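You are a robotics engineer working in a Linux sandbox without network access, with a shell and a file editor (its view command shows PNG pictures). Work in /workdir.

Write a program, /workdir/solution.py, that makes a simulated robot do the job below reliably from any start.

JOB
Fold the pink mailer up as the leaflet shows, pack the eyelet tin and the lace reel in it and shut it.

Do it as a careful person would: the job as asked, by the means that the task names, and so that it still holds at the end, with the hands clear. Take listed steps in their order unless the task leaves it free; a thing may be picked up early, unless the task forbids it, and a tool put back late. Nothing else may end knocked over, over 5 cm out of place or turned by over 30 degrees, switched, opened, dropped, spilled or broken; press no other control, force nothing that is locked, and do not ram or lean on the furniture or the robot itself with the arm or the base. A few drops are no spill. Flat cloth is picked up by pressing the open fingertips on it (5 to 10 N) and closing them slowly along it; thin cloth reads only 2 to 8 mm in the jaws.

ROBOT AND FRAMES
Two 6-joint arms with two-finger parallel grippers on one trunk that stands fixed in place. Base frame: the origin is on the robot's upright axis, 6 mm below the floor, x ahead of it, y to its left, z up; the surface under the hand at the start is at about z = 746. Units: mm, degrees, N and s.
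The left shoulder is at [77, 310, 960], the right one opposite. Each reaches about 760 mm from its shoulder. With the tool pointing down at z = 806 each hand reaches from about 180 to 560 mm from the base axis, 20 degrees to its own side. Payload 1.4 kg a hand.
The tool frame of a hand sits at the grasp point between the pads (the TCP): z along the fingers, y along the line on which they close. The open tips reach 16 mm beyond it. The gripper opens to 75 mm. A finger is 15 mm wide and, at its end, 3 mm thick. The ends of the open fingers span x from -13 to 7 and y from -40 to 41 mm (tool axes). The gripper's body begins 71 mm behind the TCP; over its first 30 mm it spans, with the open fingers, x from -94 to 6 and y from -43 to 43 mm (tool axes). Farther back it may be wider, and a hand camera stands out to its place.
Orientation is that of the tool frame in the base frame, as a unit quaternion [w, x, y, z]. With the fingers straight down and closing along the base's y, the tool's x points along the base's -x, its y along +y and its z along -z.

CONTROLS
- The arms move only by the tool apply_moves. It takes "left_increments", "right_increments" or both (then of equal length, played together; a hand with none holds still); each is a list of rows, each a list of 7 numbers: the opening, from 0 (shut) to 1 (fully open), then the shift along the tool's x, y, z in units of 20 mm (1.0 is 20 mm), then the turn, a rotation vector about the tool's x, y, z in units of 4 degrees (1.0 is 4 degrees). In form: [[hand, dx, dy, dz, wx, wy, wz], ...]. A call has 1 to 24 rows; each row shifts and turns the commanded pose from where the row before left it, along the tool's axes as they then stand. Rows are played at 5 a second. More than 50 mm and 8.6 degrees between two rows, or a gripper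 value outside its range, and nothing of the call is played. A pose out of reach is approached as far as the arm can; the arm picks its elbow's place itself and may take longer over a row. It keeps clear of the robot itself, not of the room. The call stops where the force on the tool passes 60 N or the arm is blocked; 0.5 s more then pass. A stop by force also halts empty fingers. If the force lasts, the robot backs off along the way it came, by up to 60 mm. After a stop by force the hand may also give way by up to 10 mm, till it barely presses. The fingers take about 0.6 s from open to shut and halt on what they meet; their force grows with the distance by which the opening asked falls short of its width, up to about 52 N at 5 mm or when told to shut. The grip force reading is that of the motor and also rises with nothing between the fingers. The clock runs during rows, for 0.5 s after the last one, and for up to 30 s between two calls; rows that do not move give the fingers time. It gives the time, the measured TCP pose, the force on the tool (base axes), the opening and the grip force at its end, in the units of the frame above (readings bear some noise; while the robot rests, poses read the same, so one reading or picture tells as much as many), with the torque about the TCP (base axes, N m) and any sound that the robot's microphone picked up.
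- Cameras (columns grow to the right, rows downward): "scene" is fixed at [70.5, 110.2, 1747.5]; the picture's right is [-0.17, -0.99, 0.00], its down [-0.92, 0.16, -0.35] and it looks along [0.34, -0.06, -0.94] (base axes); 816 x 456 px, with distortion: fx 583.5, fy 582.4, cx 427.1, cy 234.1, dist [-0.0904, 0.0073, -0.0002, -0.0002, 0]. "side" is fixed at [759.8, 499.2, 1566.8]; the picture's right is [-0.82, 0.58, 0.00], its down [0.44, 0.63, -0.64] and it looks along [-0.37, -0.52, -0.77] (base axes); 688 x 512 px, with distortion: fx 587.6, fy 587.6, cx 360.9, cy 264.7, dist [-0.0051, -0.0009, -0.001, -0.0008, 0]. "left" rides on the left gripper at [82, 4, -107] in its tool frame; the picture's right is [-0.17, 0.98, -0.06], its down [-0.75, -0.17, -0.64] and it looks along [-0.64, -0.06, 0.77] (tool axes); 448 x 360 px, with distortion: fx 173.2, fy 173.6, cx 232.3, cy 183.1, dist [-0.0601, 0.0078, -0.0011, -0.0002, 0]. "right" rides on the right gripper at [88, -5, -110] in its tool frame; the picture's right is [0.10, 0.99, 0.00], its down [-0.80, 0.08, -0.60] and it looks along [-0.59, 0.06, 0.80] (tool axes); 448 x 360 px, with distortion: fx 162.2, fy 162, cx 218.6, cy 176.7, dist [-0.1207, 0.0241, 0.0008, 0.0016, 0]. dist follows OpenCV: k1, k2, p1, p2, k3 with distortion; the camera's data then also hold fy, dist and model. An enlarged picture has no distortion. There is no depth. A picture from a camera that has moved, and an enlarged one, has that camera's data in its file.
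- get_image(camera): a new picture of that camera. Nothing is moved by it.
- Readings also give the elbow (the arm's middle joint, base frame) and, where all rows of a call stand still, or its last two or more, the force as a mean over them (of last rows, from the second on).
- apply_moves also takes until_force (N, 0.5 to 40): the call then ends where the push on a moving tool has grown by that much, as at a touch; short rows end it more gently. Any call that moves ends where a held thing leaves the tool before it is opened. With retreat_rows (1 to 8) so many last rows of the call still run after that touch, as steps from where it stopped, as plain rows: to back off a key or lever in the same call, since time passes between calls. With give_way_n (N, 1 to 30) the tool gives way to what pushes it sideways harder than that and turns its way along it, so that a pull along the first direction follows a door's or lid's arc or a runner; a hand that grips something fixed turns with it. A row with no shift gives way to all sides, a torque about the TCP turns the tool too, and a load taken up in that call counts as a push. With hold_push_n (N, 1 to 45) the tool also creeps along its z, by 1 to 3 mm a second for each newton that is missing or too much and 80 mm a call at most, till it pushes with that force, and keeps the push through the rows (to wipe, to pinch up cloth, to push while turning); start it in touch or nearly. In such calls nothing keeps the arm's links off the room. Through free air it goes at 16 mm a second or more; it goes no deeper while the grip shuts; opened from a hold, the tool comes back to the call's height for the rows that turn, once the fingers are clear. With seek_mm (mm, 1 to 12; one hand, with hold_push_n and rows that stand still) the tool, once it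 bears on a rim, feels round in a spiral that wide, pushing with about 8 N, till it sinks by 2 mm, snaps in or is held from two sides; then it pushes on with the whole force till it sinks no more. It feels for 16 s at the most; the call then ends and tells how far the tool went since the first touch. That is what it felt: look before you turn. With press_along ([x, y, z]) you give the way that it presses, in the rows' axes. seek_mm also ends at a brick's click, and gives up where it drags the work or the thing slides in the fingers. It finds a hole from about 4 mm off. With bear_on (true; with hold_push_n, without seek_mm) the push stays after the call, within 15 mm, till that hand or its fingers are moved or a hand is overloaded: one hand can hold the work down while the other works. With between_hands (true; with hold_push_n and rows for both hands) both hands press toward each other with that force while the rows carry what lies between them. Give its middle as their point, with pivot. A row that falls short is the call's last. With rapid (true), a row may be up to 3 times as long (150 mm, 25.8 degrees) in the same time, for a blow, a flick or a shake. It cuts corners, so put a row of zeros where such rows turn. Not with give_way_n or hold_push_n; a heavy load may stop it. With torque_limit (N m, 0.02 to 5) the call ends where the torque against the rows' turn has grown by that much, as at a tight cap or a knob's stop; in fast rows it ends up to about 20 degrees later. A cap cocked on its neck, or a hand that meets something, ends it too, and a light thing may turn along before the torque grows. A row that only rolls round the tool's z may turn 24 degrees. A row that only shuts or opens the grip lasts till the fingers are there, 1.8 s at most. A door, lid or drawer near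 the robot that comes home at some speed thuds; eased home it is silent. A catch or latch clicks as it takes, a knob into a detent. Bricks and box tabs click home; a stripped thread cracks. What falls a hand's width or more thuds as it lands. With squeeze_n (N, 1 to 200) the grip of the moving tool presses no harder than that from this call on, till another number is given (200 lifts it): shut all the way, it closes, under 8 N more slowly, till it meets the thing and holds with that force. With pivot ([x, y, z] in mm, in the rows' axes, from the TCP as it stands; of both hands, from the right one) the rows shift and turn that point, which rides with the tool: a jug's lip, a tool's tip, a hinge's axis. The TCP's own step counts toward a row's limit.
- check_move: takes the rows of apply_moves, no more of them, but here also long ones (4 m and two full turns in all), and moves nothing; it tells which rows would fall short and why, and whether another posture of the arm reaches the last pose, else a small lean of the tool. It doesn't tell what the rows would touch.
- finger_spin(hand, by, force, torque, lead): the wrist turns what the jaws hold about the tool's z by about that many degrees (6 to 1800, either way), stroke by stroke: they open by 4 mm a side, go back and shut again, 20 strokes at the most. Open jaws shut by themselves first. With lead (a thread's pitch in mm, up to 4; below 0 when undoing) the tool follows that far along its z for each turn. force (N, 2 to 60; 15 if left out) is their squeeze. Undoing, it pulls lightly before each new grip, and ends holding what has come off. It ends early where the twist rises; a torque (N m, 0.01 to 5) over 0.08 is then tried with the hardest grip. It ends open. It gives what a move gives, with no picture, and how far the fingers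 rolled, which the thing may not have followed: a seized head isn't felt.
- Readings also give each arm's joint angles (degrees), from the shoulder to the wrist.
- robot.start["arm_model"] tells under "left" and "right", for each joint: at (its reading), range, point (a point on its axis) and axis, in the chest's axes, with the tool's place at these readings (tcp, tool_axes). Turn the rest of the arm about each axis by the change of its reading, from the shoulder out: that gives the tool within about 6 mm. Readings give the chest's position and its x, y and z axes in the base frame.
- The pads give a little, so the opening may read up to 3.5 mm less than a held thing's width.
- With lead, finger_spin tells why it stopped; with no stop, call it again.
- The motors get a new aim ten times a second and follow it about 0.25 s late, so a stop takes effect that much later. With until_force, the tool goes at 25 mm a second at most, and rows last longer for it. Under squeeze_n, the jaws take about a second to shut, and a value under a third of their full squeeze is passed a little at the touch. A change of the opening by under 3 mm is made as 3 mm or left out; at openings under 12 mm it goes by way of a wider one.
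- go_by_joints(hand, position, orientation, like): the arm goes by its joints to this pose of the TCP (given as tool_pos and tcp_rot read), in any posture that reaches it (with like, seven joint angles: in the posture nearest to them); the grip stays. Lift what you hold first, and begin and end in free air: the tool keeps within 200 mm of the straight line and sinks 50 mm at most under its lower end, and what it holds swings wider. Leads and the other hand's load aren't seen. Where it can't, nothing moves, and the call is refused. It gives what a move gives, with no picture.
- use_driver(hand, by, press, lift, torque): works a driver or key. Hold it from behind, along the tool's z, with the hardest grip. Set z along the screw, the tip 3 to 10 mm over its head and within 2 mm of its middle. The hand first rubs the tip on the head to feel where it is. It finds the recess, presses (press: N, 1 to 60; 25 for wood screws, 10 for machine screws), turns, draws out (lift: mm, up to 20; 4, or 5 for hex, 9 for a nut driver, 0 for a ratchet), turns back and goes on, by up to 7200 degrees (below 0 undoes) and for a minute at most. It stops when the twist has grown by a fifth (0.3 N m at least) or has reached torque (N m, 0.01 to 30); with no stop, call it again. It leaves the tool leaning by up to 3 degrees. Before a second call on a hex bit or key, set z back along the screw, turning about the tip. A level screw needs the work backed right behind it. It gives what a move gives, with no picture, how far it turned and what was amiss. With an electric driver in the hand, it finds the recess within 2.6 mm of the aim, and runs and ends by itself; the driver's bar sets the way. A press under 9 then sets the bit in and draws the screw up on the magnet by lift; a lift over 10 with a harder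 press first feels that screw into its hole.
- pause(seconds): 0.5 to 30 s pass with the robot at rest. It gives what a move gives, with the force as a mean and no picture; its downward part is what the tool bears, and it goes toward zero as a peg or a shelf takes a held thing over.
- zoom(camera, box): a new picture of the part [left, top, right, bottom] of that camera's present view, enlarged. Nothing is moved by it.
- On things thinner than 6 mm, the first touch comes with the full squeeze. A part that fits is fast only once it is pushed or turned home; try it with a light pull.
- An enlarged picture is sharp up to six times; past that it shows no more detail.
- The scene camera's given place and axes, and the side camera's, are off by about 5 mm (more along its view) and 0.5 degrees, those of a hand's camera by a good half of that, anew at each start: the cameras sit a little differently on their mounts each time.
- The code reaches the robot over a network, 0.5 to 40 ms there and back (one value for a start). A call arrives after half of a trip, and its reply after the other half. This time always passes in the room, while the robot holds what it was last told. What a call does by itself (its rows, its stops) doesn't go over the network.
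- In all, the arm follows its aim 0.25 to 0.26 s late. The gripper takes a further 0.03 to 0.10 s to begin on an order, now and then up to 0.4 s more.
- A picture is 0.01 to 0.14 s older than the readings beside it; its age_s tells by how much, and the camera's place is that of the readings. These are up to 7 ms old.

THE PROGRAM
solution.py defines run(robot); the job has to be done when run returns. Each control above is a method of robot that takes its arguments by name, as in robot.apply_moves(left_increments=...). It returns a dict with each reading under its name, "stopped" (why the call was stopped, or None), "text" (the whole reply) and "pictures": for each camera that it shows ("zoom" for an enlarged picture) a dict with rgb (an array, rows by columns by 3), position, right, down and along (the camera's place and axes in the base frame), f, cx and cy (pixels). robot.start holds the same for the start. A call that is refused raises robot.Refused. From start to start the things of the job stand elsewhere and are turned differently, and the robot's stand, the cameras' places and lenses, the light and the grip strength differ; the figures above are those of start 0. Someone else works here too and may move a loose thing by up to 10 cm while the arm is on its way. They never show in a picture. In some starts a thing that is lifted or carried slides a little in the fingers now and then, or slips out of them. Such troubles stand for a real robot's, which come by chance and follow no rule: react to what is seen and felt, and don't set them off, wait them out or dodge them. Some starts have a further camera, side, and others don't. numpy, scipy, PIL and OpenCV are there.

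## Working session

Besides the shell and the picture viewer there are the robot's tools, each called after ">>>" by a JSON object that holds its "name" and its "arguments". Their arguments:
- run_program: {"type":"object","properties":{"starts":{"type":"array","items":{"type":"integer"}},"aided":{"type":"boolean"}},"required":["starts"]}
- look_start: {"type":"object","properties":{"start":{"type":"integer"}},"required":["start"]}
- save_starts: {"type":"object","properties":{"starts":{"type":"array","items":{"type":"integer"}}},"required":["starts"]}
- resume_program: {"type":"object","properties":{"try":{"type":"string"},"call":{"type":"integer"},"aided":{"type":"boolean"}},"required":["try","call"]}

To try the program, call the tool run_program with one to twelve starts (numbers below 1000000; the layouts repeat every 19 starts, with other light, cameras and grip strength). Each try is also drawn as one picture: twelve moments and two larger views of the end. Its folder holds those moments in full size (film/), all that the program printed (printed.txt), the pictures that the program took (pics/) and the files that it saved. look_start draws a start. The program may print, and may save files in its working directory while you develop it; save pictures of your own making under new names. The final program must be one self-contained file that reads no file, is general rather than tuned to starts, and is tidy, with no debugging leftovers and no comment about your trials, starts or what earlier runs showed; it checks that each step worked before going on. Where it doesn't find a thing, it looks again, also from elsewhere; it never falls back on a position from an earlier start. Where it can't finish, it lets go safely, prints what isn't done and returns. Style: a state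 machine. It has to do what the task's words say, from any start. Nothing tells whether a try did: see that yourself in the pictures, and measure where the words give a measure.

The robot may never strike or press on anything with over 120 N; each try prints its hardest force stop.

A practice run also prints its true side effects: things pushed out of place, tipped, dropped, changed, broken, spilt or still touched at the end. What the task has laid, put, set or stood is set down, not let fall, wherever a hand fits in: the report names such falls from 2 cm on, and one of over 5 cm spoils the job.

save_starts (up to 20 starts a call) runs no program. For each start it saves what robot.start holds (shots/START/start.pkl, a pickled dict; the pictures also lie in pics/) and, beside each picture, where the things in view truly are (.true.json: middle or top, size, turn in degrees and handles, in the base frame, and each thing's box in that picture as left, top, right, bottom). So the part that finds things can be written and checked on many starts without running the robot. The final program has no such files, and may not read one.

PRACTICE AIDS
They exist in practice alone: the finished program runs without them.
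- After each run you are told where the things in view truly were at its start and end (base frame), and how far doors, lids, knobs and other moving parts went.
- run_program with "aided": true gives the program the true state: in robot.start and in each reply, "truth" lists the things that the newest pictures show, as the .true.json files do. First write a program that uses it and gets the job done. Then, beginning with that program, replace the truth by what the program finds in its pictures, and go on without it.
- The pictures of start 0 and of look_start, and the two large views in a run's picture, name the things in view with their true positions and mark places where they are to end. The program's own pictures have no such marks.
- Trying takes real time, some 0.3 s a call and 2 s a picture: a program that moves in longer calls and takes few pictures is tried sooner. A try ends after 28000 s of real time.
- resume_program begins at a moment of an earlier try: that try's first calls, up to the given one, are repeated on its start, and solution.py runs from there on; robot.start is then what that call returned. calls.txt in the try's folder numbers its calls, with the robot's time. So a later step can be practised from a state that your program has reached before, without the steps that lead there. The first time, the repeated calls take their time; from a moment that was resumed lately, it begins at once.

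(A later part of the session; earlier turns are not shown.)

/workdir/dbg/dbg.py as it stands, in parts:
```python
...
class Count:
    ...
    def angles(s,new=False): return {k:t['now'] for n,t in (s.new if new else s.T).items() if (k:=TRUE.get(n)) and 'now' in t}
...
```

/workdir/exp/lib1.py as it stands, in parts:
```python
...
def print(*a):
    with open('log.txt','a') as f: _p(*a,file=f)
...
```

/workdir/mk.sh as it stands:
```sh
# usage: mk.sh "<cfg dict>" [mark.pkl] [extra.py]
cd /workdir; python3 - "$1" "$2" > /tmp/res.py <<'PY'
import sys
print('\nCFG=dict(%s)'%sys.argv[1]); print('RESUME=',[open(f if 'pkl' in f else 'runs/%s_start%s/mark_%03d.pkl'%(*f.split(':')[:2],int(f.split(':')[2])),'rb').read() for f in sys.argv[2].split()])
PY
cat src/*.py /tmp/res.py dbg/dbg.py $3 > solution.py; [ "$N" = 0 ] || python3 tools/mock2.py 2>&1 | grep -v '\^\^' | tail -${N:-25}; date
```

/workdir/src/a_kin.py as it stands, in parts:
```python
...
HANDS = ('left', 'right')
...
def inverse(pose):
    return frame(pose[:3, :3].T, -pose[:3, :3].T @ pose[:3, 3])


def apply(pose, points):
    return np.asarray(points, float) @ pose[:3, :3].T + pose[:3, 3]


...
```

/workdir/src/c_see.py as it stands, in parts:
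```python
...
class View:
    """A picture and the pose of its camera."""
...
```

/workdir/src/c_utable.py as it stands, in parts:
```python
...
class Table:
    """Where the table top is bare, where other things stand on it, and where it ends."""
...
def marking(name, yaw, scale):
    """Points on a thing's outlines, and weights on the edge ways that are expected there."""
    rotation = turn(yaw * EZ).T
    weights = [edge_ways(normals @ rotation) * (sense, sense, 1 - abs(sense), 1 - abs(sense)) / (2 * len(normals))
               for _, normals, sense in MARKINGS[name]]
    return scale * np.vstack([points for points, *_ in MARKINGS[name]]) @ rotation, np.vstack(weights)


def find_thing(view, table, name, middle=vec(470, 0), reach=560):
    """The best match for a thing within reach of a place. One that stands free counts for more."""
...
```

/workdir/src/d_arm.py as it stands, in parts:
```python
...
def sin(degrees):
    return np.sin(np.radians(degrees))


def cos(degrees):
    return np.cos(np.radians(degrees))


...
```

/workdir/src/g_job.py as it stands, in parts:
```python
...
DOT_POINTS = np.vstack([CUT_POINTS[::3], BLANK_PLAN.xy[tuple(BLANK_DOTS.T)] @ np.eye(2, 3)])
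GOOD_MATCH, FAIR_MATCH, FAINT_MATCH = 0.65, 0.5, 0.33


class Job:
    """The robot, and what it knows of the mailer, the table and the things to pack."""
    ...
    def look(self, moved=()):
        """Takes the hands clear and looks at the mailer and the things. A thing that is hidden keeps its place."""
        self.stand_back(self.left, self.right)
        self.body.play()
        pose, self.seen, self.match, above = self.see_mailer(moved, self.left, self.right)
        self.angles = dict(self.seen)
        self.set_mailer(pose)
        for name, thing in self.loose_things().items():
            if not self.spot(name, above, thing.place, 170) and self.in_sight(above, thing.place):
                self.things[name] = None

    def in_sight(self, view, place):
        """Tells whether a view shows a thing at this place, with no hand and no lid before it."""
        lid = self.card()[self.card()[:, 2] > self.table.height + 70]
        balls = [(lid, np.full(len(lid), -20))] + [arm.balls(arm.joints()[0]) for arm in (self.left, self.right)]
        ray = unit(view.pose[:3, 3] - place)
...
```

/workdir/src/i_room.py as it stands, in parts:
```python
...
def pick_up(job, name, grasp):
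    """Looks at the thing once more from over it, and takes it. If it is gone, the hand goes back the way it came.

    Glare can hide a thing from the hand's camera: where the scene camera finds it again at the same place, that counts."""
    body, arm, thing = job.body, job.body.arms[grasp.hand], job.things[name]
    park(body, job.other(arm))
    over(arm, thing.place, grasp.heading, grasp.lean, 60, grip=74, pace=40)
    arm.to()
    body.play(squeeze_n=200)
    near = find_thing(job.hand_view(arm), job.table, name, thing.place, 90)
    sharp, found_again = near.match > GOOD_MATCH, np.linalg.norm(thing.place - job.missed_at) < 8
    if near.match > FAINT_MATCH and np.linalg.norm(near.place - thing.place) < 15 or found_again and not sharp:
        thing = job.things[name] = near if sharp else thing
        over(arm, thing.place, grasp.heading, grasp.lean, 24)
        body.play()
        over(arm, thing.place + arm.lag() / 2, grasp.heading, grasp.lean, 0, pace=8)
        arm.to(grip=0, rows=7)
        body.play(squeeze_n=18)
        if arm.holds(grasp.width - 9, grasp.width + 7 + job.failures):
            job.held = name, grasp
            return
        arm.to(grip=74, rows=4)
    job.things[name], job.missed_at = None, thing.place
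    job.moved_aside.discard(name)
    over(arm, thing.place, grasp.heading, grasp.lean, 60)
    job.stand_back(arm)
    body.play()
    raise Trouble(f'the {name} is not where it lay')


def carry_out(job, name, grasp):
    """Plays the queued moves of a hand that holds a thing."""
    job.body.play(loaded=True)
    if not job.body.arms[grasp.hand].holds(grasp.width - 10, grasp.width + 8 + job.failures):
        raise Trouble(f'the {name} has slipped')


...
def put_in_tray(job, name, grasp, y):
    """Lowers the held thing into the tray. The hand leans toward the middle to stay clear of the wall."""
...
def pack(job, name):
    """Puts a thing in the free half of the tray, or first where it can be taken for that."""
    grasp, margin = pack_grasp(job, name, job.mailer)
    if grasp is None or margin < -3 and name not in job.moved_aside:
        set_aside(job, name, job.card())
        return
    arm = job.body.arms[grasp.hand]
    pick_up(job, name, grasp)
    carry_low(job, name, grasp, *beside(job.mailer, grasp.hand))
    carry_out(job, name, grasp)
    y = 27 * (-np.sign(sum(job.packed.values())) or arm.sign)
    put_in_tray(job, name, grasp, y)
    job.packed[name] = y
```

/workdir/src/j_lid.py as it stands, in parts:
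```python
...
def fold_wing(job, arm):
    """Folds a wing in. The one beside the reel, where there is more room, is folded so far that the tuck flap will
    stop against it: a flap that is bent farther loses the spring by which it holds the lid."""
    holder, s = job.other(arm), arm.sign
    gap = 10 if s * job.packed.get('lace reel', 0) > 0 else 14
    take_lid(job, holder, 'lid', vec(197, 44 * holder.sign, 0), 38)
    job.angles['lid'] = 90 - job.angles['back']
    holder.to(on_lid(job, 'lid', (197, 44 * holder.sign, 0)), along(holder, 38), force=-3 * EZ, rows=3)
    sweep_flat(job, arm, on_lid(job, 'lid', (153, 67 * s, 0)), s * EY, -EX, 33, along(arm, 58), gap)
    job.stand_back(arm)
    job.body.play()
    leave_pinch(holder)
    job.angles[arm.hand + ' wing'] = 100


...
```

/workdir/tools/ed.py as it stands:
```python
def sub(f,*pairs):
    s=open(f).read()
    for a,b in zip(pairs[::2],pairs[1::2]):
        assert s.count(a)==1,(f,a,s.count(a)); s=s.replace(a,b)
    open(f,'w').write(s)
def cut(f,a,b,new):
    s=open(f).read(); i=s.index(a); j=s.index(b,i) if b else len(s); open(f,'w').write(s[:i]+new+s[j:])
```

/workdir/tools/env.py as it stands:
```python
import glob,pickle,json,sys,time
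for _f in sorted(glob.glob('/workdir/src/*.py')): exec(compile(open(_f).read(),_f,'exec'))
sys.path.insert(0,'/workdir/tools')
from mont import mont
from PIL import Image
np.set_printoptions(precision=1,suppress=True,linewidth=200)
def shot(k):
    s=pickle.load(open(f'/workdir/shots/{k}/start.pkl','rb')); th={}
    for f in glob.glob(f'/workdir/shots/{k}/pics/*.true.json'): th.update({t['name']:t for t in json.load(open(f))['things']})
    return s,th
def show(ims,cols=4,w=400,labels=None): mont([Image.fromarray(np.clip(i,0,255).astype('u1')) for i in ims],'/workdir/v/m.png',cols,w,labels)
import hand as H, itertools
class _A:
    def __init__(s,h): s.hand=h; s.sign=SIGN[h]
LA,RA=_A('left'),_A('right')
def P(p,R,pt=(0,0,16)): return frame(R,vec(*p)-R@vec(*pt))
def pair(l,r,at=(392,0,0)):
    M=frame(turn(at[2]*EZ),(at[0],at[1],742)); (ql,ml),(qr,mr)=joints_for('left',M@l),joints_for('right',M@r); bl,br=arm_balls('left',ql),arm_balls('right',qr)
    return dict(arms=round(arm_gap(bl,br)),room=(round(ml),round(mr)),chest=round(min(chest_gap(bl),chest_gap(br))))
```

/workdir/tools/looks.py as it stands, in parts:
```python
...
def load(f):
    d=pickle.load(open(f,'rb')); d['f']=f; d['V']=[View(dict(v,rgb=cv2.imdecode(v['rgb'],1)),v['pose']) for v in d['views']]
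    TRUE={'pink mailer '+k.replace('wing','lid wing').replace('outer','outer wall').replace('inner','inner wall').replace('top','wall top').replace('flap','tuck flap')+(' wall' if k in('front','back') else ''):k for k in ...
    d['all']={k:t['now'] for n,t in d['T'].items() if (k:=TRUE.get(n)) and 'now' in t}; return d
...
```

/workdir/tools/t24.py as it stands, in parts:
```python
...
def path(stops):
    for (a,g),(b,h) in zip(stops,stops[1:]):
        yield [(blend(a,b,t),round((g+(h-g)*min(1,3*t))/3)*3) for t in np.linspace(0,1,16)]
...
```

```bash
cd /workdir && python3 tools/wingtip.py runs/158_* runs/149_* runs/151_*; python3 tools/intray.py runs/158_*
```

```text
158_start302 lid 1 t e61 w96 gap -1 h18| r e54 w100 gap 2 h19| lid 91 w95 w100
158_start311 lid -0 t e50 w96 gap 10 h17| r e52 w100 gap 5 h17| lid 92 w96 w100
158_start312 lid 1 t e52 w97 gap 8 h16| r e57 w100 gap -1 h17| lid 92 w97 w98
158_start313 lid -1 t e53 w98 gap 5 h17| r e52 w101 gap 4 h18| lid 92 w98 w101
158_start314 lid 2 t e49 w102 gap 6 h18| r e54 w101 gap 2 h18| lid 92 w102 w101
158_start315 lid 1 t e57 w97 gap 3 h18| r e50 w100 gap 6 h17| lid 92 w97 w100
158_start316 lid 1 t e54 w99 gap 3 h16| r e54 w100 gap 1 h18| lid 92 w99 w100
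158_start317 lid 1 t e56 w98 gap 3 h17| r e55 w100 gap 1 h18| lid 92 w98 w100
158_start318 lid 0 t e57 w97 gap 2 h18| r e52 w100 gap 4 h17| lid 92 w97 w100
158_start319 lid 1 t e51 w94 gap 10 h17| r e58 w99 gap -1 h17| lid 80 w94 w102
158_start320 lid 1 t e49 w96 gap 11 h17| r e56 w99 gap 1 h19| lid 92 w96 w99
158_start321 lid 1 t e53 w98 gap 6 h18| r e56 w99 gap 2 h19| lid 92 w98 w99
149_start232 lid 1 t e50 w96 gap 10 h16| r e53 w102 gap 2 h18| lid 92 w96 w102
149_start265 lid 1 t e59 w96 gap 1 h18| r e52 w101 gap 4 h18| lid 92 w96 w100
149_start274 lid -1 t e52 w99 gap 6 h16| r e50 w97 gap 9 h17| lid 89 w98 w97
149_start290 lid 1 t e51 w97 gap 8 h16| r e51 w101 gap 4 h17| lid 90 w97 w101
149_start293 lid 0 t e49 w96 gap 12 h16| r e50 w100 gap 6 h17| lid 92 w96 w100
149_start298 lid 2 t e54 w97 gap 5 h17| r e54 w101 gap 2 h18| lid 92 w97 w101
158_start302 pa: t(4,34) 0.75 e(-0,1) r(7,-28) 0.96 e(-0,-0) r27.5/27.0 cr: t(2,34) 0.75 e(1,-0) r(5,-29) 0.95 e(0,0) r27.6/27.0
158_start311 pa: t(3,28) 0.80 e(-0,-1) r(2,-28) 0.95 e(1,1) r25.7/25.0 cr: t(1,27) 0.80 e(-1,1) r(0,-29) 0.95 e(1,1) r25.9/25.0
158_start312 pa: t(6,28) 0.79 e(-1,1) r(4,-30) 0.95 e(-0,1) r25.4/25.0 cr: t(6,28) 0.78 e(1,1) r(4,-30) 0.92 e(0,-0) r25.9/25.0
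158_start313 pa: t(1,-30) 0.79 e(1,-1) r(5,29) 0.95 e(0,-0) r26.5/26.0 cr: t(-2,-31) 0.77 e(1,0) r(8,27) 0.96 e(1,0) r26.5/26.0
158_start314 pa: t(2,28) 0.78 e(-1,-0) r(1,-29) 0.96 e(-0,-0) r27.1/26.5 cr: t(4,28) 0.76 e(-2,-0) r(7,-29) 0.93 e(-1,0) r26.7/26.5
158_start315 pa: t(5,-33) 0.83 e(-2,-1) r(7,26) 0.96 e(-3,-0) r25.3/25.0 cr: t(0,-33) 0.82 e(-1,-0) r(3,26) 0.95 e(-1,0) r24.8/25.0
158_start316 pa: t(2,32) 0.78 e(1,-0) r(-0,-30) 0.96 e(1,-1) r27.3/26.5 cr: t(1,31) 0.60 e(-1,1) r(3,-29) 0.96 e(1,-1) r27.3/26.5
158_start317 pa: t(8,-30) 0.76 e(-1,-0) r(-0,30) 0.96 e(0,0) r27.2/26.5 cr: t(10,-31) 0.78 e(0,-1) r(-1,30) 0.96 e(0,-1) r27.5/26.5
158_start318 pa: t(3,-30) 0.79 e(0,0) r(2,29) 0.95 e(0,-0) r24.8/24.5 cr: t(2,-29) 0.79 e(0,1) r(4,29) 0.96 e(0,1) r24.9/24.5
158_start319 pa: t(2,28) 0.81 e(1,1) r(3,-31) 0.96 e(0,1) r24.8/24.0 cr: t(0,28) 0.77 e(-1,0) r(2,-31) 0.94 e(-1,-1) r23.6/24.0
158_start320 pa: t(4,28) 0.81 e(-1,-0) r(4,-31) 0.96 e(0,0) r27.9/27.5 cr: t(3,29) 0.74 e(-1,-0) r(3,-30) 0.96 e(-0,-0) r27.9/27.5
158_start321 pa: t(1,28) 0.83 e(-0,1) r(5,-31) 0.96 e(-0,0) r27.6/27.0 cr: t(4,29) 0.74 e(-1,1) r(6,-30) 0.92 e(-2,0) r26.4/27.0
```

```bash
cd /workdir && sed -n '/pack the eyelet/,/fold the left wing/p' runs/158_start318/log.txt | cut -c1-140; grep -n -B8 -A12 TROUBLE runs/158_start320/log.txt | cut -c1-120; grep -n "packed" src/*.py; sed -n 1,75p src/i_room.py
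```

```text
MARK 367 pack the eyelet tin t=737
  choose pack_grasp right h94 l35 w39 a20 m=5 0s
  thing 370  tin 0.79 [ 550. -230.] 113
pack the eyelet tin: the eyelet tin is not where it lay
TROUBLE 24.0 73.9 [('pack', 'pick_up(job, name, grasp)'), ('pick_up', "raise Trouble(f'the {name} is not where it lay')")]
  see 380 (409,-26,0)  TRUE rfe=90 rbe=90
  thing 380  tin LOST
MARK 380 look for the things t=766
  see 387 (409,-26,-0)  TRUE rfe=90 rbe=90
  thing 387  tin 0.86 [ 550. -228.] 114
MARK 387 pack the eyelet tin t=774
  choose pack_grasp right h94 l35 w38 a20 m=5 0s
  thing 390  tin 0.80 [ 551. -231.] 113
pack the eyelet tin: the eyelet tin is not where it lay
TROUBLE 73.5 73.9 [('pack', 'pick_up(job, name, grasp)'), ('pick_up', "raise Trouble(f'the {name} is not where it lay')")]
  see 400 (409,-26,0)  TRUE rfe=90 rbe=90
  thing 400  tin LOST
MARK 400 look for the things t=803
  see 407 (409,-26,0)  TRUE rfe=90 rbe=90
  thing 407  tin 0.86 [ 551. -228.] 112
MARK 407 pack the eyelet tin t=811
  choose pack_grasp right h92 l35 w39 a20 m=6 0s
  thing 410  tin 0.79 [ 551. -231.] 112
pack the eyelet tin: the eyelet tin is not where it lay
TROUBLE 73.5 73.9 [('pack', 'pick_up(job, name, grasp)'), ('pick_up', "raise Trouble(f'the {name} is not where it lay')")]
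  see 420 (409,-26,0)  TRUE rfe=90 rbe=90
  thing 420  tin LOST
MARK 420 look for the things t=839
  see 427 (409,-26,0)  TRUE rfe=90 rbe=90
  thing 427  tin 0.85 [ 552. -228.] 111
  choose best_spot (390,-30,0) m=10 0s
MARK 427 pack the eyelet tin t=847
  choose pack_grasp right h91 l35 w39 a20 m=8 0s
  thing 430  tin 0.79 [ 552. -230.] 110
pack the eyelet tin: the eyelet tin is not where it lay
TROUBLE 73.5 74.4 [('pack', 'pick_up(job, name, grasp)'), ('pick_up', "raise Trouble(f'the {name} is not where it lay')")]
  see 440 (408,-26,0)  TRUE rfe=90 rbe=90
  thing 440  tin LOST
MARK 440 look for the things t=875
  see 447 (408,-26,0)  TRUE rfe=90 rbe=90
  thing 447  tin 0.86 [ 553. -228.] 110
  choose best_spot (390,-30,0) m=10 0s
MARK 447 pack the eyelet tin t=883
  choose pack_grasp right h90 l35 w39 a20 m=8 0s
  thing 450  tin 0.80 [ 553. -230.] 110
  see 461 (409,-26,-0)  TRUE rfe=90 rbe=90
MARK 461 pack the lace reel t=912
  choose pack_grasp left h0 l35 w47 a0 m=10 0s
  thing 464 reel 0.94 [484. 271.] -8
  see 475 (408,-26,0)  TRUE rfe=90 rbe=90
MARK 475 fold the left wing t=939
4-W [-1.3  6.9  2.3] [433.7 -21.9 738.3] 17
5-  see 58 (434,-22,17) 
6-  thing 58 reel 0.95 [ 619. -182.] 2
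7-  thing 58  tin 0.77 [621. 230.] 20
8-MARK 58 move the lace reel aside t=58
9-  choose set_aside right h12 l30 w53 a0 to [ 570. -260.] 6 m=10 0s
10-  thing 61 reel 0.92 [ 660. -181.] -2 err [-8. -0.]
11-move the lace reel aside: the lace reel is not where it lay
12:TROUBLE 0.0 73.7 [('set_aside', 'pick_up(job, name, grasp)'), ('pick_up', "raise Trouble(f'the {name} is not where it
13-  see 69 (434,-22,17) 
14-  thing 69 reel LOST
15-MARK 69 look for the things t=80
16-  see 76 (434,-22,17) 
17-  thing 76 reel 0.94 [ 697. -180.] 0
18-MARK 76 move the lace reel aside t=87
19-  choose set_aside right h10 l45 w52 a0 to [ 570. -260.] 5 m=8 0s
20-  thing 79 reel 0.92 [ 700. -179.] 0 err [3. 1.]
21-  see 87 (434,-22,17) 
22-  thing 87 reel 0.94 [ 570. -259.] 0
23-MARK 87 fold a first ear t=110
24-  choose fold_first_ear (('left', (40, 65), 0, 0), 60) m=10 3s
src/g_job.py:22:        self.packed, self.moved_aside, self.clicked = {}, set(), set()
src/g_job.py:36:        return {name: thing for name, thing in self.things.items() if thing and name not in self.packed}
src/g_job.py:106:            self.packed[name] = y
src/i_room.py:458:    y = 27 * (-np.sign(sum(job.packed.values())) or arm.sign)
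src/i_room.py:460:    job.packed[name] = y
src/j_lid.py:26:    gap = 10 if s * job.packed.get('lace reel', 0) > 0 else 14
src/z_run.py:50:    return State(lambda job: pack(job, name), lambda job: name in job.packed, tries=7, stand_in=reach_into_tray)
src/z_run.py:178:        print('The mailer is folded, packed and shut.', *(f'Its {hand} tab gave no click.' for hand in set(HANDS) - job.clicked))


# ---------------------------------------------------------------- making room for a step

HOME = vec(390, -30)
AMPLE = 10
LEAST_ELBOW = 46
RAISED = 14
THING_RADIUS = {'lace reel': 27, 'eyelet tin': 38}
ON_TABLE = vec((-40, 60, 0), (-40, -60, 0), (40, 78, 0), (40, -78, 0))


class DryArm(Arm):
    """An arm that only notes where its moves end, or all their rows."""

    def __init__(self, arm, all_rows):
        vars(self).update(vars(arm), queue=[], stop=None, all_rows=all_rows)

    def pose(self):
        return self.goal

    def holds(self, least, most):
        return True

    def add(self, goal, force, _):
        self.goal, self.force = goal, force
        self.queue.append(self.stop)
        if self.all_rows:
            self.note()

    def to(self, *where, **how):
        super().to(*where, **how)
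        self.note()

    def note(self):
        self.stop = self.queue[-1] = (self, self.goal, self.point, self.grip, self.force, self.work)


class Rehearsal(Job):
    """A step that is gone through without moving, to tell by how many millimetres it clears its limits."""

    def __init__(self, job, *acts, avoid=()):
        vars(self).update(vars(job), body=self, angles=dict(job.angles), things=dict(job.things),
                          clicked=set(job.clicked), news='click')
        self.arms = {hand: DryArm(arm, len(avoid) > 0) for hand, arm in job.body.arms.items()}
        self.left, self.right = self.arms.values()
        self.avoid, self.stages, self.shapes = avoid, {}, {}
        for act in acts:
            act(self)
            self.stand_back(self.left, self.right)
            self.play()
        self.stages, self.shapes = list(self.stages.values()), np.unique(np.vstack(list(self.shapes.values())).round(), axis=0)

    def play(self, **_):
        paths = [arm.queue or [arm.stop] for arm in self.arms.values()]
        for row in range(max(map(len, paths))):
            stops = [stop for path in paths if (stop := path[min(row, len(path) - 1)])]
            self.stages[tuple(map(id, stops))] = stops
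        self.shapes[(*self.angles.values(), *self.mailer.flat)] = self.card()
        self.left.queue, self.right.queue = [], []

    def stand_back(self, *arms):
        for arm in arms:
            arm.stop = None
            arm.queue.append(None)

    def pause(self, *_):
        pass

    def glance(self, _):
        """The mailer comes a little nearer as its back wall is turned up."""
        self.set_mailer(self.mailer @ frame(origin=-8 * EX))

    def stage_margin(self, stops, motion):
        margins, real, commanded = [AMPLE], [], []
```

```bash
cd /workdir && python3 - <<'E'
exec(open('tools/ed.py').read())
sub('src/g_job.py',"""                self.things[name] = None

    def in_sight""","""                self.things[name] = None
        if max(self.angles[hand + ' wing'] for hand in HANDS) < 30:
            for name in self.packed:
                self.spot_in_tray(name, above)

    def in_sight""",
"""            self.packed[name] = y
        return True
""","""            self.packed[name] = np.copysign(PACKED_EDGE, y)
        return True

    def spot_in_tray(self, name, view):
        \"\"\"Notes how far out to its side a packed thing reaches.\"\"\"
        expected = apply(self.mailer, (0, self.packed[name] / 2, 0))
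        thing = find_thing(view, self.table, name, expected, 70)
        if thing.match > GOOD_MATCH and np.linalg.norm(thing.place - expected) < 22:
            outline = apply(inverse(self.mailer), thing.place + marking(name, thing.yaw, thing.scale)[0])
            self.packed[name] = max(outline[:, 1], key=abs)
""",
"GOOD_MATCH, FAIR_MATCH, FAINT_MATCH = 0.65, 0.5, 0.33\n","GOOD_MATCH, FAIR_MATCH, FAINT_MATCH = 0.65, 0.5, 0.33\nPACKED_EDGE = 54\n")
sub('src/i_room.py',"""    y = 27 * (-np.sign(sum(job.packed.values())) or arm.sign)
    put_in_tray(job, name, grasp, y)
    job.packed[name] = y
""","""    edge = PACKED_EDGE * (-np.sign(sum(job.packed.values())) or arm.sign)
    put_in_tray(job, name, grasp, edge / 2)
    job.packed[name] = edge
""",
"""    if grasp is None or margin < -3 and name not in job.moved_aside:""",
"""    if grasp is None or (margin < -3 or job.failures and grasp.askew > 10) and name not in job.moved_aside:""",
"grasp.width + 7 + job.failures","grasp.width + 7 + 3 * min(job.failures, 2)",
"grasp.width + 8 + job.failures","grasp.width + 8 + 3 * min(job.failures, 2)")
sub('src/j_lid.py',"""Folds a wing in. The one beside the reel, where there is more room, is folded so far that the tuck flap will
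    stop against it: a flap""","""Folds a wing in. The one for which the packed things leave more room is folded so far that the tuck flap will
    stop against it: a flap""",
"job.packed.get('lace reel', 0) > 0","min(job.packed.values(), key=abs, default=0) > 0")
E
cat > tools/edges.py <<'E'
exec(open('/workdir/tools/env.py').read())
import re,os
def unpack(d): return View(dict(d,rgb=cv2.imdecode(d['rgb'],1)),d['pose'])
for d in sys.argv[1:]:
    marks=re.findall(r'MARK (\d+) (.*) t=',open(d+'/log.txt').read())
    for n,name in marks:
        if name!='fold the left wing' or not os.path.exists(f'{d}/look_{int(n):03d}.pkl'): continue
        M=pickle.load(open(f'{d}/mark_{int(n):03d}.pkl','rb')); L=pickle.load(open(f'{d}/look_{int(n):03d}.pkl','rb'))
        T=M['R']['T']; m=T['pink mailer']; a=np.radians(m['yaw']+90)
        j=Job.__new__(Job); j.mailer=M['job']['mailer']; j.packed={k:np.copysign(54,v) for k,v in M['job']['packed'].items()}
        Tb=j.table=Table.__new__(Table); Tb.height=M['table'][0]; Tb.clutter=cv2.imdecode(M['table'][1],0); s=''
        for k in j.packed:
            j.spot_in_tray(k,unpack(L['views'][0]))
            v=np.array(T[k]['centre'])-m['centre']; y=-v[0]*np.sin(a)+v[1]*np.cos(a); sz=sorted(T[k]['size'][:2]); sk=(T[k]['yaw']-m['yaw'])%180-90
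            s+=' %s %.1f/%.0f'%(k[0],j.packed[k],abs(y)+(sz[0]/2*cos(sk)+sz[1]/2*abs(sin(sk)) if 'tin' in k else sz[0]/2))
        print(d[5:],s); break
E
cat tools/env.py | head -5; python3 tools/edges.py runs/158_* runs/149_* runs/151_* runs/141_*
```

```text
import glob,pickle,json,sys,time
for _f in sorted(glob.glob('/workdir/src/*.py')): exec(compile(open(_f).read(),_f,'exec'))
sys.path.insert(0,'/workdir/tools')
from mont import mont
from PIL import Image
158_start302  e 59.9/60 l -55.9/54
158_start311  e 48.3/49 l -53.4/52
158_start312  e 49.8/51 l -55.0/54
158_start313  e -53.2/54 l 53.2/52
158_start314  e 47.1/48 l -56.1/54
158_start315  e -55.5/58 l 50.9/49
158_start316  e 52.7/54 l -58.4/56
158_start317  e -54.2/56 l 57.5/55
158_start318  e -57.4/58 l 53.6/52
158_start319  e 50.1/51 l -55.6/54
158_start320  e 47.0/49 l -58.6/57
158_start321  e 51.2/51 l -58.3/56
149_start232  e 50.5/51 l -55.7/53
149_start265  e 58.6/59 l -53.0/51
149_start274  e 49.8/50 l -50.8/51
149_start290  e 48.3/48 l -54.7/53
149_start293  e 49.4/50 l -52.2/52
149_start298  e -53.7/54 l 55.1/54
151_start291  e -50.4/51 l 57.9/56
151_start302  e 56.7/58 l -54.4/52
141_start252  e 50.1/51 l -53.3/51
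141_start253  e -54.0/52 l 51.5/51
141_start254  e 49.2/52 l -52.5/51
141_start255  e 50.9/49 l -54.6/54
141_start256  e -49.0/52 l 54.6/52
141_start257  e 53.9/52 l -51.2/51
141_start258  e -51.8/52 l 50.8/50
141_start259  e 56.2/55 l -54.4/53
141_start260  e -54.5/54 l 55.1/54
141_start261  e -48.9/52 l 50.9/48
141_start262  e 51.2/53 l -53.0/51
141_start263  e 49.3/51 l -53.0/51
```

```bash
cd /workdir && python3 - <<'E'
exec(open('tools/ed.py').read())
sub('src/j_lid.py',"""    gap = 10 if s * min(job.packed.values(), key=abs, default=0) > 0 else 14
""","""    edges = sorted(job.packed.values(), key=abs) or [0]
    gap = 10 if s * edges[0] > 0 else np.interp(abs(edges[-1]), (54, 58), (14, 16))
""")
E
diff -r v/src150 src | grep '^[<>]'; N=4 sh mk.sh "exact=('front','lid')"; cat src/*.py > solution.py; cp solution.py v/solution_159.py; mkdir -p v/src159; cp src/*.py v/src159; python3 -m pyflakes solution.py 2>&1 | head; python3 -c "import solution; print('ok')"; awk 'length>130' solution.py | wc -l; grep -n "open(\|pickle\|truth" solution.py
```

```text
> PACKED_EDGE = 54
>         if max(self.angles[hand + ' wing'] for hand in HANDS) < 30:
>             for name in self.packed:
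>                 self.spot_in_tray(name, above)
<             self.packed[name] = y
>             self.packed[name] = np.copysign(PACKED_EDGE, y)
> 
>     def spot_in_tray(self, name, view):
>         """Notes how far out to its side a packed thing reaches."""
>         expected = apply(self.mailer, (0, self.packed[name] / 2, 0))
>         thing = find_thing(view, self.table, name, expected, 70)
>         if thing.match > GOOD_MATCH and np.linalg.norm(thing.place - expected) < 22:
>             outline = apply(inverse(self.mailer), thing.place + marking(name, thing.yaw, thing.scale)[0])
>             self.packed[name] = max(outline[:, 1], key=abs)
< def fold_front_wall(job):
> def fold_front_wall(job, end=150):
<     angles = np.linspace(rest, 150, 17)
>     angles = np.linspace(rest, end, 17)
<         if arm.holds(grasp.width - 9, grasp.width + 7 + job.failures):
>         if arm.holds(grasp.width - 9, grasp.width + 7 + 3 * min(job.failures, 2)):
<     if not job.body.arms[grasp.hand].holds(grasp.width - 10, grasp.width + 8 + job.failures):
>     if not job.body.arms[grasp.hand].holds(grasp.width - 10, grasp.width + 8 + 3 * min(job.failures, 2)):
<     if grasp is None or margin < -3 and name not in job.moved_aside:
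>     if grasp is None or (margin < -3 or job.failures and grasp.askew > 10) and name not in job.moved_aside:
<     y = 27 * (-np.sign(sum(job.packed.values())) or arm.sign)
<     put_in_tray(job, name, grasp, y)
<     job.packed[name] = y
>     edge = PACKED_EDGE * (-np.sign(sum(job.packed.values())) or arm.sign)
>     put_in_tray(job, name, grasp, edge / 2)
>     job.packed[name] = edge
<     """Folds a wing in. The one beside the reel, where there is more room, is folded so far that the tuck flap will
>     """Folds a wing in. The one for which the packed things leave more room is folded so far that the tuck flap will
<     gap = 10 if s * job.packed.get('lace reel', 0) > 0 else 14
>     edges = sorted(job.packed.values(), key=abs) or [0]
>     gap = 10 if s * edges[0] > 0 else np.interp(abs(edges[-1]), (54, 58), (14, 16))
> def tried(name):
>     return lambda job: job.tries[name] > 0
> 
> 
<     'stand the front wall up': State(fold_front_wall, at_least(front=74), ['front'], plans=9),
>     'stand the front wall up': State(fold_front_wall, at_least(front=74), ['front'], plans=10),
>     'straighten the front wall': State(lambda job: fold_front_wall(job, 158),
>                                        either(at_least(front=81.5), tried('fold the right front ear')),
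>                                        ['front'], 1, optional=True),
  warn tuck_flap:2238 lead:1404 {'r lid': 1}
end
left: [] 
mock time 802
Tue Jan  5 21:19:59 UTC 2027
python3.13: No module named pyflakes
ok
0
```

>>> {"name": "run_program", "arguments": {"starts": [322,323,324,325,326,327,328,329,330,331,332,333]}}

```text
start 322: the program ran to its end; ended at 1065 s after 489 calls; force stops 0; side effects: none; picture: runs/159_start322/film.png
truly, at the start (base frame, mm): pink mailer middle [304.0, 71.0, 734.0], turned -125.0 degrees; eyelet tin middle [524.0, 195.0, 742.0], turned -126.0 degrees; pink mailer inside top [307.0, 69.0, 736.0], turned -125.0 degrees; lace reel middle [372.0, -297.0, 742.0], turned 16.0 degrees; spacer strip middle [325.0, 502.0, 744.0], turned 8.0 degrees; spacer strip middle [361.0, 536.0, 744.0], turned -10.0 degrees; board rest middle [334.0, 545.0, 738.0], turned -10.0 degrees; spacer strip middle [334.0, 594.0, 744.0], turned -41.0 degrees; spacer strip middle [313.0, 451.0, 744.0], turned 23.0 degrees; spacer strip middle [343.0, 645.0, 744.0], turned -14.0 degrees; pink mailer right wall top middle [221.0, -45.0, 734.0], turned to -0.0 degrees (shut 90.0, open 0.0); pink mailer right inner wall middle [202.0, -72.0, 734.0], turned to -0.0 degrees (shut 90.0, open 0.0); pink mailer right back ear middle [312.0, -52.0, 734.0], turned to 0.0 degrees (shut 90.0, open 0.0); pink mailer right outer wall middle [241.0, -18.0, 734.0], turned to -0.0 degrees (shut 90.0, open 0.0); book back board middle [504.0, 512.0, 755.0], turned -100.0 degrees; book page middle [298.0, 338.0, 747.0], turned -105.0 degrees
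truly, at the end (base frame, mm): pink mailer middle [390.0, -23.0, 734.0], turned -89.0 degrees; eyelet tin middle [389.0, 6.0, 745.0], turned 177.0 degrees; pink mailer inside top [394.0, -23.0, 736.0], turned -89.0 degrees; lace reel middle [393.0, -52.0, 745.0], turned 17.0 degrees; book page middle [388.0, 314.0, 747.0], turned -105.0 degrees; board rest middle [343.0, 326.0, 738.0], turned -105.0 degrees; pink mailer left wall top middle [389.0, 52.0, 795.0], turned to 94.3 degrees (shut 90.0, open 0.0); pink mailer right wall top middle [391.0, -99.0, 796.0], turned to 88.6 degrees (shut 90.0, open 0.0); pink mailer left outer wall middle [389.0, 55.0, 765.0], turned to 89.6 degrees (shut 90.0, open 0.0); pink mailer left back ear middle [416.0, 52.0, 763.0], turned to 89.4 degrees (shut 90.0, open 0.0); pink mailer right outer wall middle [391.0, -102.0, 765.0], turned to 89.5 degrees (shut 90.0, open 0.0); pink mailer left inner wall middle [389.0, 48.0, 765.0], turned to 85.0 degrees (shut 90.0, open 0.0); thumb nut middle [544.0, 310.0, 739.0], turned 60.0 degrees; pink mailer right back ear middle [418.0, -98.0, 763.0], turned to 89.4 degrees (shut 90.0, open 0.0); pink mailer left front ear middle [361.0, 51.0, 764.0], turned to 89.4 degrees (shut 90.0, open 0.0); pink mailer left lid wing middle [391.0, 40.0, 771.0], turned to 100.1 degrees (shut 90.0, open 0.0)
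truly, parts that move: pink mailer right wall top turns from 90 (shut) to 0 (open) degrees: -0 at the start, -0 to 98.2 on the way, 88.6 at the end; pink mailer right inner wall turns from 90 (shut) to 0 (open) degrees: -0 at the start, -0 to 110.7 on the way, 90.7 at the end; pink mailer right back ear turns from 90 (shut) to 0 (open) degrees: 0 at the start, 0 to 172 on the way, 89.4 at the end; pink mailer right outer wall turns from 90 (shut) to 0 (open) degrees: -0 at the start, -0 to 90.7 on the way, 89.5 at the end; pink mailer left front ear turns from 90 (shut) to 0 (open) degrees: -0 at the start, -14.4 to 172 on the way, 89.4 at the end; pink mailer left inner wall turns from 90 (shut) to 0 (open) degrees: -0 at the start, -0 to 109.8 on the way, 85 at the end; pink mailer left wall top turns from 90 (shut) to 0 (open) degrees: -0 at the start, -0 to 94.5 on the way, 94.3 at the end; pink mailer left outer wall turns from 90 (shut) to 0 (open) degrees: -0 at the start, -0 to 91.3 on the way, 89.6 at the end
pack the eyelet tin: the eyelet tin is not where it lay
The mailer is folded, packed and shut.

start 323: the program ran to its end; ended at 1032 s after 445 calls; force stops 0; side effects: none; picture: runs/159_start323/film.png
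truly, at the start (base frame, mm): pink mailer middle [334.0, -16.0, 748.0], turned -101.0 degrees; eyelet tin middle [511.0, 215.0, 754.0], turned -42.0 degrees; pink mailer inside top [338.0, -17.0, 749.0], turned -101.0 degrees; lace reel middle [435.0, -224.0, 755.0], turned 5.0 degrees; spacer strip middle [227.0, 436.0, 759.0], turned 12.0 degrees; board rest middle [239.0, 494.0, 752.0], turned -6.0 degrees; spacer strip middle [240.0, 534.0, 759.0], turned -12.0 degrees; spacer strip middle [237.0, 389.0, 759.0], turned 12.0 degrees; pink mailer right inner wall middle [301.0, -189.0, 748.0], turned to -0.0 degrees (shut 90.0, open 0.0); pink mailer right wall top middle [307.0, -157.0, 748.0], turned to -0.0 degrees (shut 90.0, open 0.0); pink mailer right outer wall middle [314.0, -124.0, 748.0], turned to -0.0 degrees (shut 90.0, open 0.0); spacer strip middle [178.0, 485.0, 755.0], turned -26.0 degrees; pink mailer right front ear middle [240.0, -96.0, 748.0], turned to -0.0 degrees (shut 90.0, open 0.0); book back board middle [359.0, 513.0, 769.0], turned -78.0 degrees; spacer strip middle [197.0, 577.0, 756.0], turned 12.0 degrees; pink mailer right back ear middle [393.0, -126.0, 748.0], turned to 0.0 degrees (shut 90.0, open 0.0)
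truly, at the end (base frame, mm): pink mailer middle [382.0, -24.0, 748.0], turned -88.0 degrees; eyelet tin middle [384.0, 6.0, 757.0], turned -8.0 degrees; pink mailer inside top [386.0, -24.0, 749.0], turned -88.0 degrees; lace reel middle [385.0, -52.0, 758.0], turned -1.0 degrees; thumb nut middle [466.0, 308.0, 752.0], turned 102.0 degrees; book page middle [356.0, 318.0, 760.0], turned -78.0 degrees; pink mailer right wall top middle [384.0, -99.0, 809.0], turned to 87.2 degrees (shut 90.0, open 0.0); pink mailer left wall top middle [380.0, 51.0, 809.0], turned to 94.8 degrees (shut 90.0, open 0.0); board rest middle [316.0, 310.0, 751.0], turned -78.0 degrees; thumb nut middle [421.0, 359.0, 752.0], turned 143.0 degrees; pink mailer right outer wall middle [384.0, -102.0, 779.0], turned to 89.5 degrees (shut 90.0, open 0.0); pink mailer right back ear middle [411.0, -98.0, 776.0], turned to 89.4 degrees (shut 90.0, open 0.0); pink mailer left outer wall middle [380.0, 55.0, 779.0], turned to 89.6 degrees (shut 90.0, open 0.0); pink mailer left back ear middle [407.0, 52.0, 776.0], turned to 89.4 degrees (shut 90.0, open 0.0); pink mailer right inner wall middle [384.0, -95.0, 779.0], turned to 92.1 degrees (shut 90.0, open 0.0); pink mailer right front ear middle [356.0, -100.0, 777.0], turned to 89.4 degrees (shut 90.0, open 0.0)
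truly, parts that move: pink mailer right inner wall turns from 90 (shut) to 0 (open) degrees: -0 at the start, -0.1 to 110.6 on the way, 92.1 at the end; pink mailer right wall top turns from 90 (shut) to 0 (open) degrees: -0 at the start, -0.1 to 98.8 on the way, 87.2 at the end; pink mailer right outer wall turns from 90 (shut) to 0 (open) degrees: -0 at the start, -0 to 90.7 on the way, 89.5 at the end; pink mailer right front ear turns from 90 (shut) to 0 (open) degrees: -0 at the start, -13.2 to 172 on the way, 89.4 at the end; pink mailer right back ear turns from 90 (shut) to 0 (open) degrees: 0 at the start, 0 to 172 on the way, 89.4 at the end; pink mailer left inner wall turns from 90 (shut) to 0 (open) degrees: -0 at the start, -0 to 110.1 on the way, 84.5 at the end; pink mailer left wall top turns from 90 (shut) to 0 (open) degrees: -0 at the start, -0 to 95.1 on the way, 94.8 at the end; pink mailer left outer wall turns from 90 (shut) to 0 (open) degrees: -0 at the start, -0 to 91.3 on the way, 89.6 at the end
pack the eyelet tin: the eyelet tin is not where it lay
The mailer is folded, packed and shut.

start 324: the program ran to its end; ended at 1072 s after 490 calls; force stops 0; side effects: none; picture: runs/159_start324/film.png
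truly, at the start (base frame, mm): pink mailer middle [266.0, 50.0, 742.0], turned -93.0 degrees; eyelet tin middle [370.0, 323.0, 749.0], turned -50.0 degrees; pink mailer inside top [270.0, 50.0, 744.0], turned -93.0 degrees; lace reel middle [392.0, -189.0, 750.0], turned 140.0 degrees; yellow baby t-shirt middle [341.0, -371.0, 762.0], its own corners (two of the hem, then the upper outer ends) [[293.0, -458.0, 743.0], [340.0, -437.0, 763.0], [446.0, -436.0, 744.0], [291.0, -285.0, 742.0]], the middle of its top edge [431.0, -387.0, 749.0], 26% lying open; pink mailer left inner wall middle [275.0, 226.0, 742.0], turned to -0.0 degrees (shut 90.0, open 0.0); pink mailer left wall top middle [273.0, 193.0, 742.0], turned to -0.0 degrees (shut 90.0, open 0.0); pink mailer left outer wall middle [272.0, 159.0, 742.0], turned to -0.0 degrees (shut 90.0, open 0.0); pink mailer left back ear middle [349.0, 143.0, 742.0], turned to 0.0 degrees (shut 90.0, open 0.0); pink mailer left front ear middle [193.0, 150.0, 742.0], turned to -0.0 degrees (shut 90.0, open 0.0); book page middle [235.0, 407.0, 755.0], turned -73.0 degrees; pink mailer left lid wing middle [428.0, 132.0, 742.0], turned to 0.0 degrees (shut 90.0, open 0.0); thumb nut middle [328.0, 418.0, 747.0], turned 141.0 degrees; board rest middle [195.0, 395.0, 746.0], turned -73.0 degrees; book page middle [154.0, 383.0, 755.0], turned -73.0 degrees; rose button middle [425.0, 421.0, 749.0], turned 145.0 degrees
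truly, at the end (base frame, mm): pink mailer middle [391.0, -35.0, 742.0], turned -90.0 degrees; eyelet tin middle [381.0, -7.0, 752.0], turned 15.0 degrees; pink mailer inside top [395.0, -34.0, 744.0], turned -90.0 degrees; lace reel middle [392.0, -63.0, 753.0], turned 116.0 degrees; yellow baby t-shirt middle [341.0, -371.0, 762.0], its own corners (two of the hem, then the upper outer ends) [[293.0, -458.0, 743.0], [340.0, -437.0, 763.0], [446.0, -436.0, 744.0], [291.0, -285.0, 742.0]], the middle of its top edge [431.0, -387.0, 749.0], 26% lying open; pink mailer right wall top middle [391.0, -110.0, 804.0], turned to 86.8 degrees (shut 90.0, open 0.0); pink mailer left wall top middle [390.0, 41.0, 803.0], turned to 94.2 degrees (shut 90.0, open 0.0); mailer leaflet middle [613.0, 203.0, 874.0], turned -69.0 degrees; pink mailer right outer wall middle [391.0, -113.0, 773.0], turned to 89.5 degrees (shut 90.0, open 0.0); pink mailer right back ear middle [419.0, -109.0, 771.0], turned to 89.4 degrees (shut 90.0, open 0.0); pink mailer left outer wall middle [390.0, 44.0, 773.0], turned to 89.6 degrees (shut 90.0, open 0.0); pink mailer left back ear middle [418.0, 41.0, 771.0], turned to 89.4 degrees (shut 90.0, open 0.0); pink mailer right inner wall middle [391.0, -106.0, 774.0], turned to 92.5 degrees (shut 90.0, open 0.0); pink mailer right lid wing middle [390.0, -98.0, 787.0], turned to 98.9 degrees (shut 90.0, open 0.0); pink mailer right front ear middle [364.0, -110.0, 772.0], turned to 89.4 degrees (shut 90.0, open 0.0); pink mailer left inner wall middle [390.0, 37.0, 773.0], turned to 85.1 degrees (shut 90.0, open 0.0)
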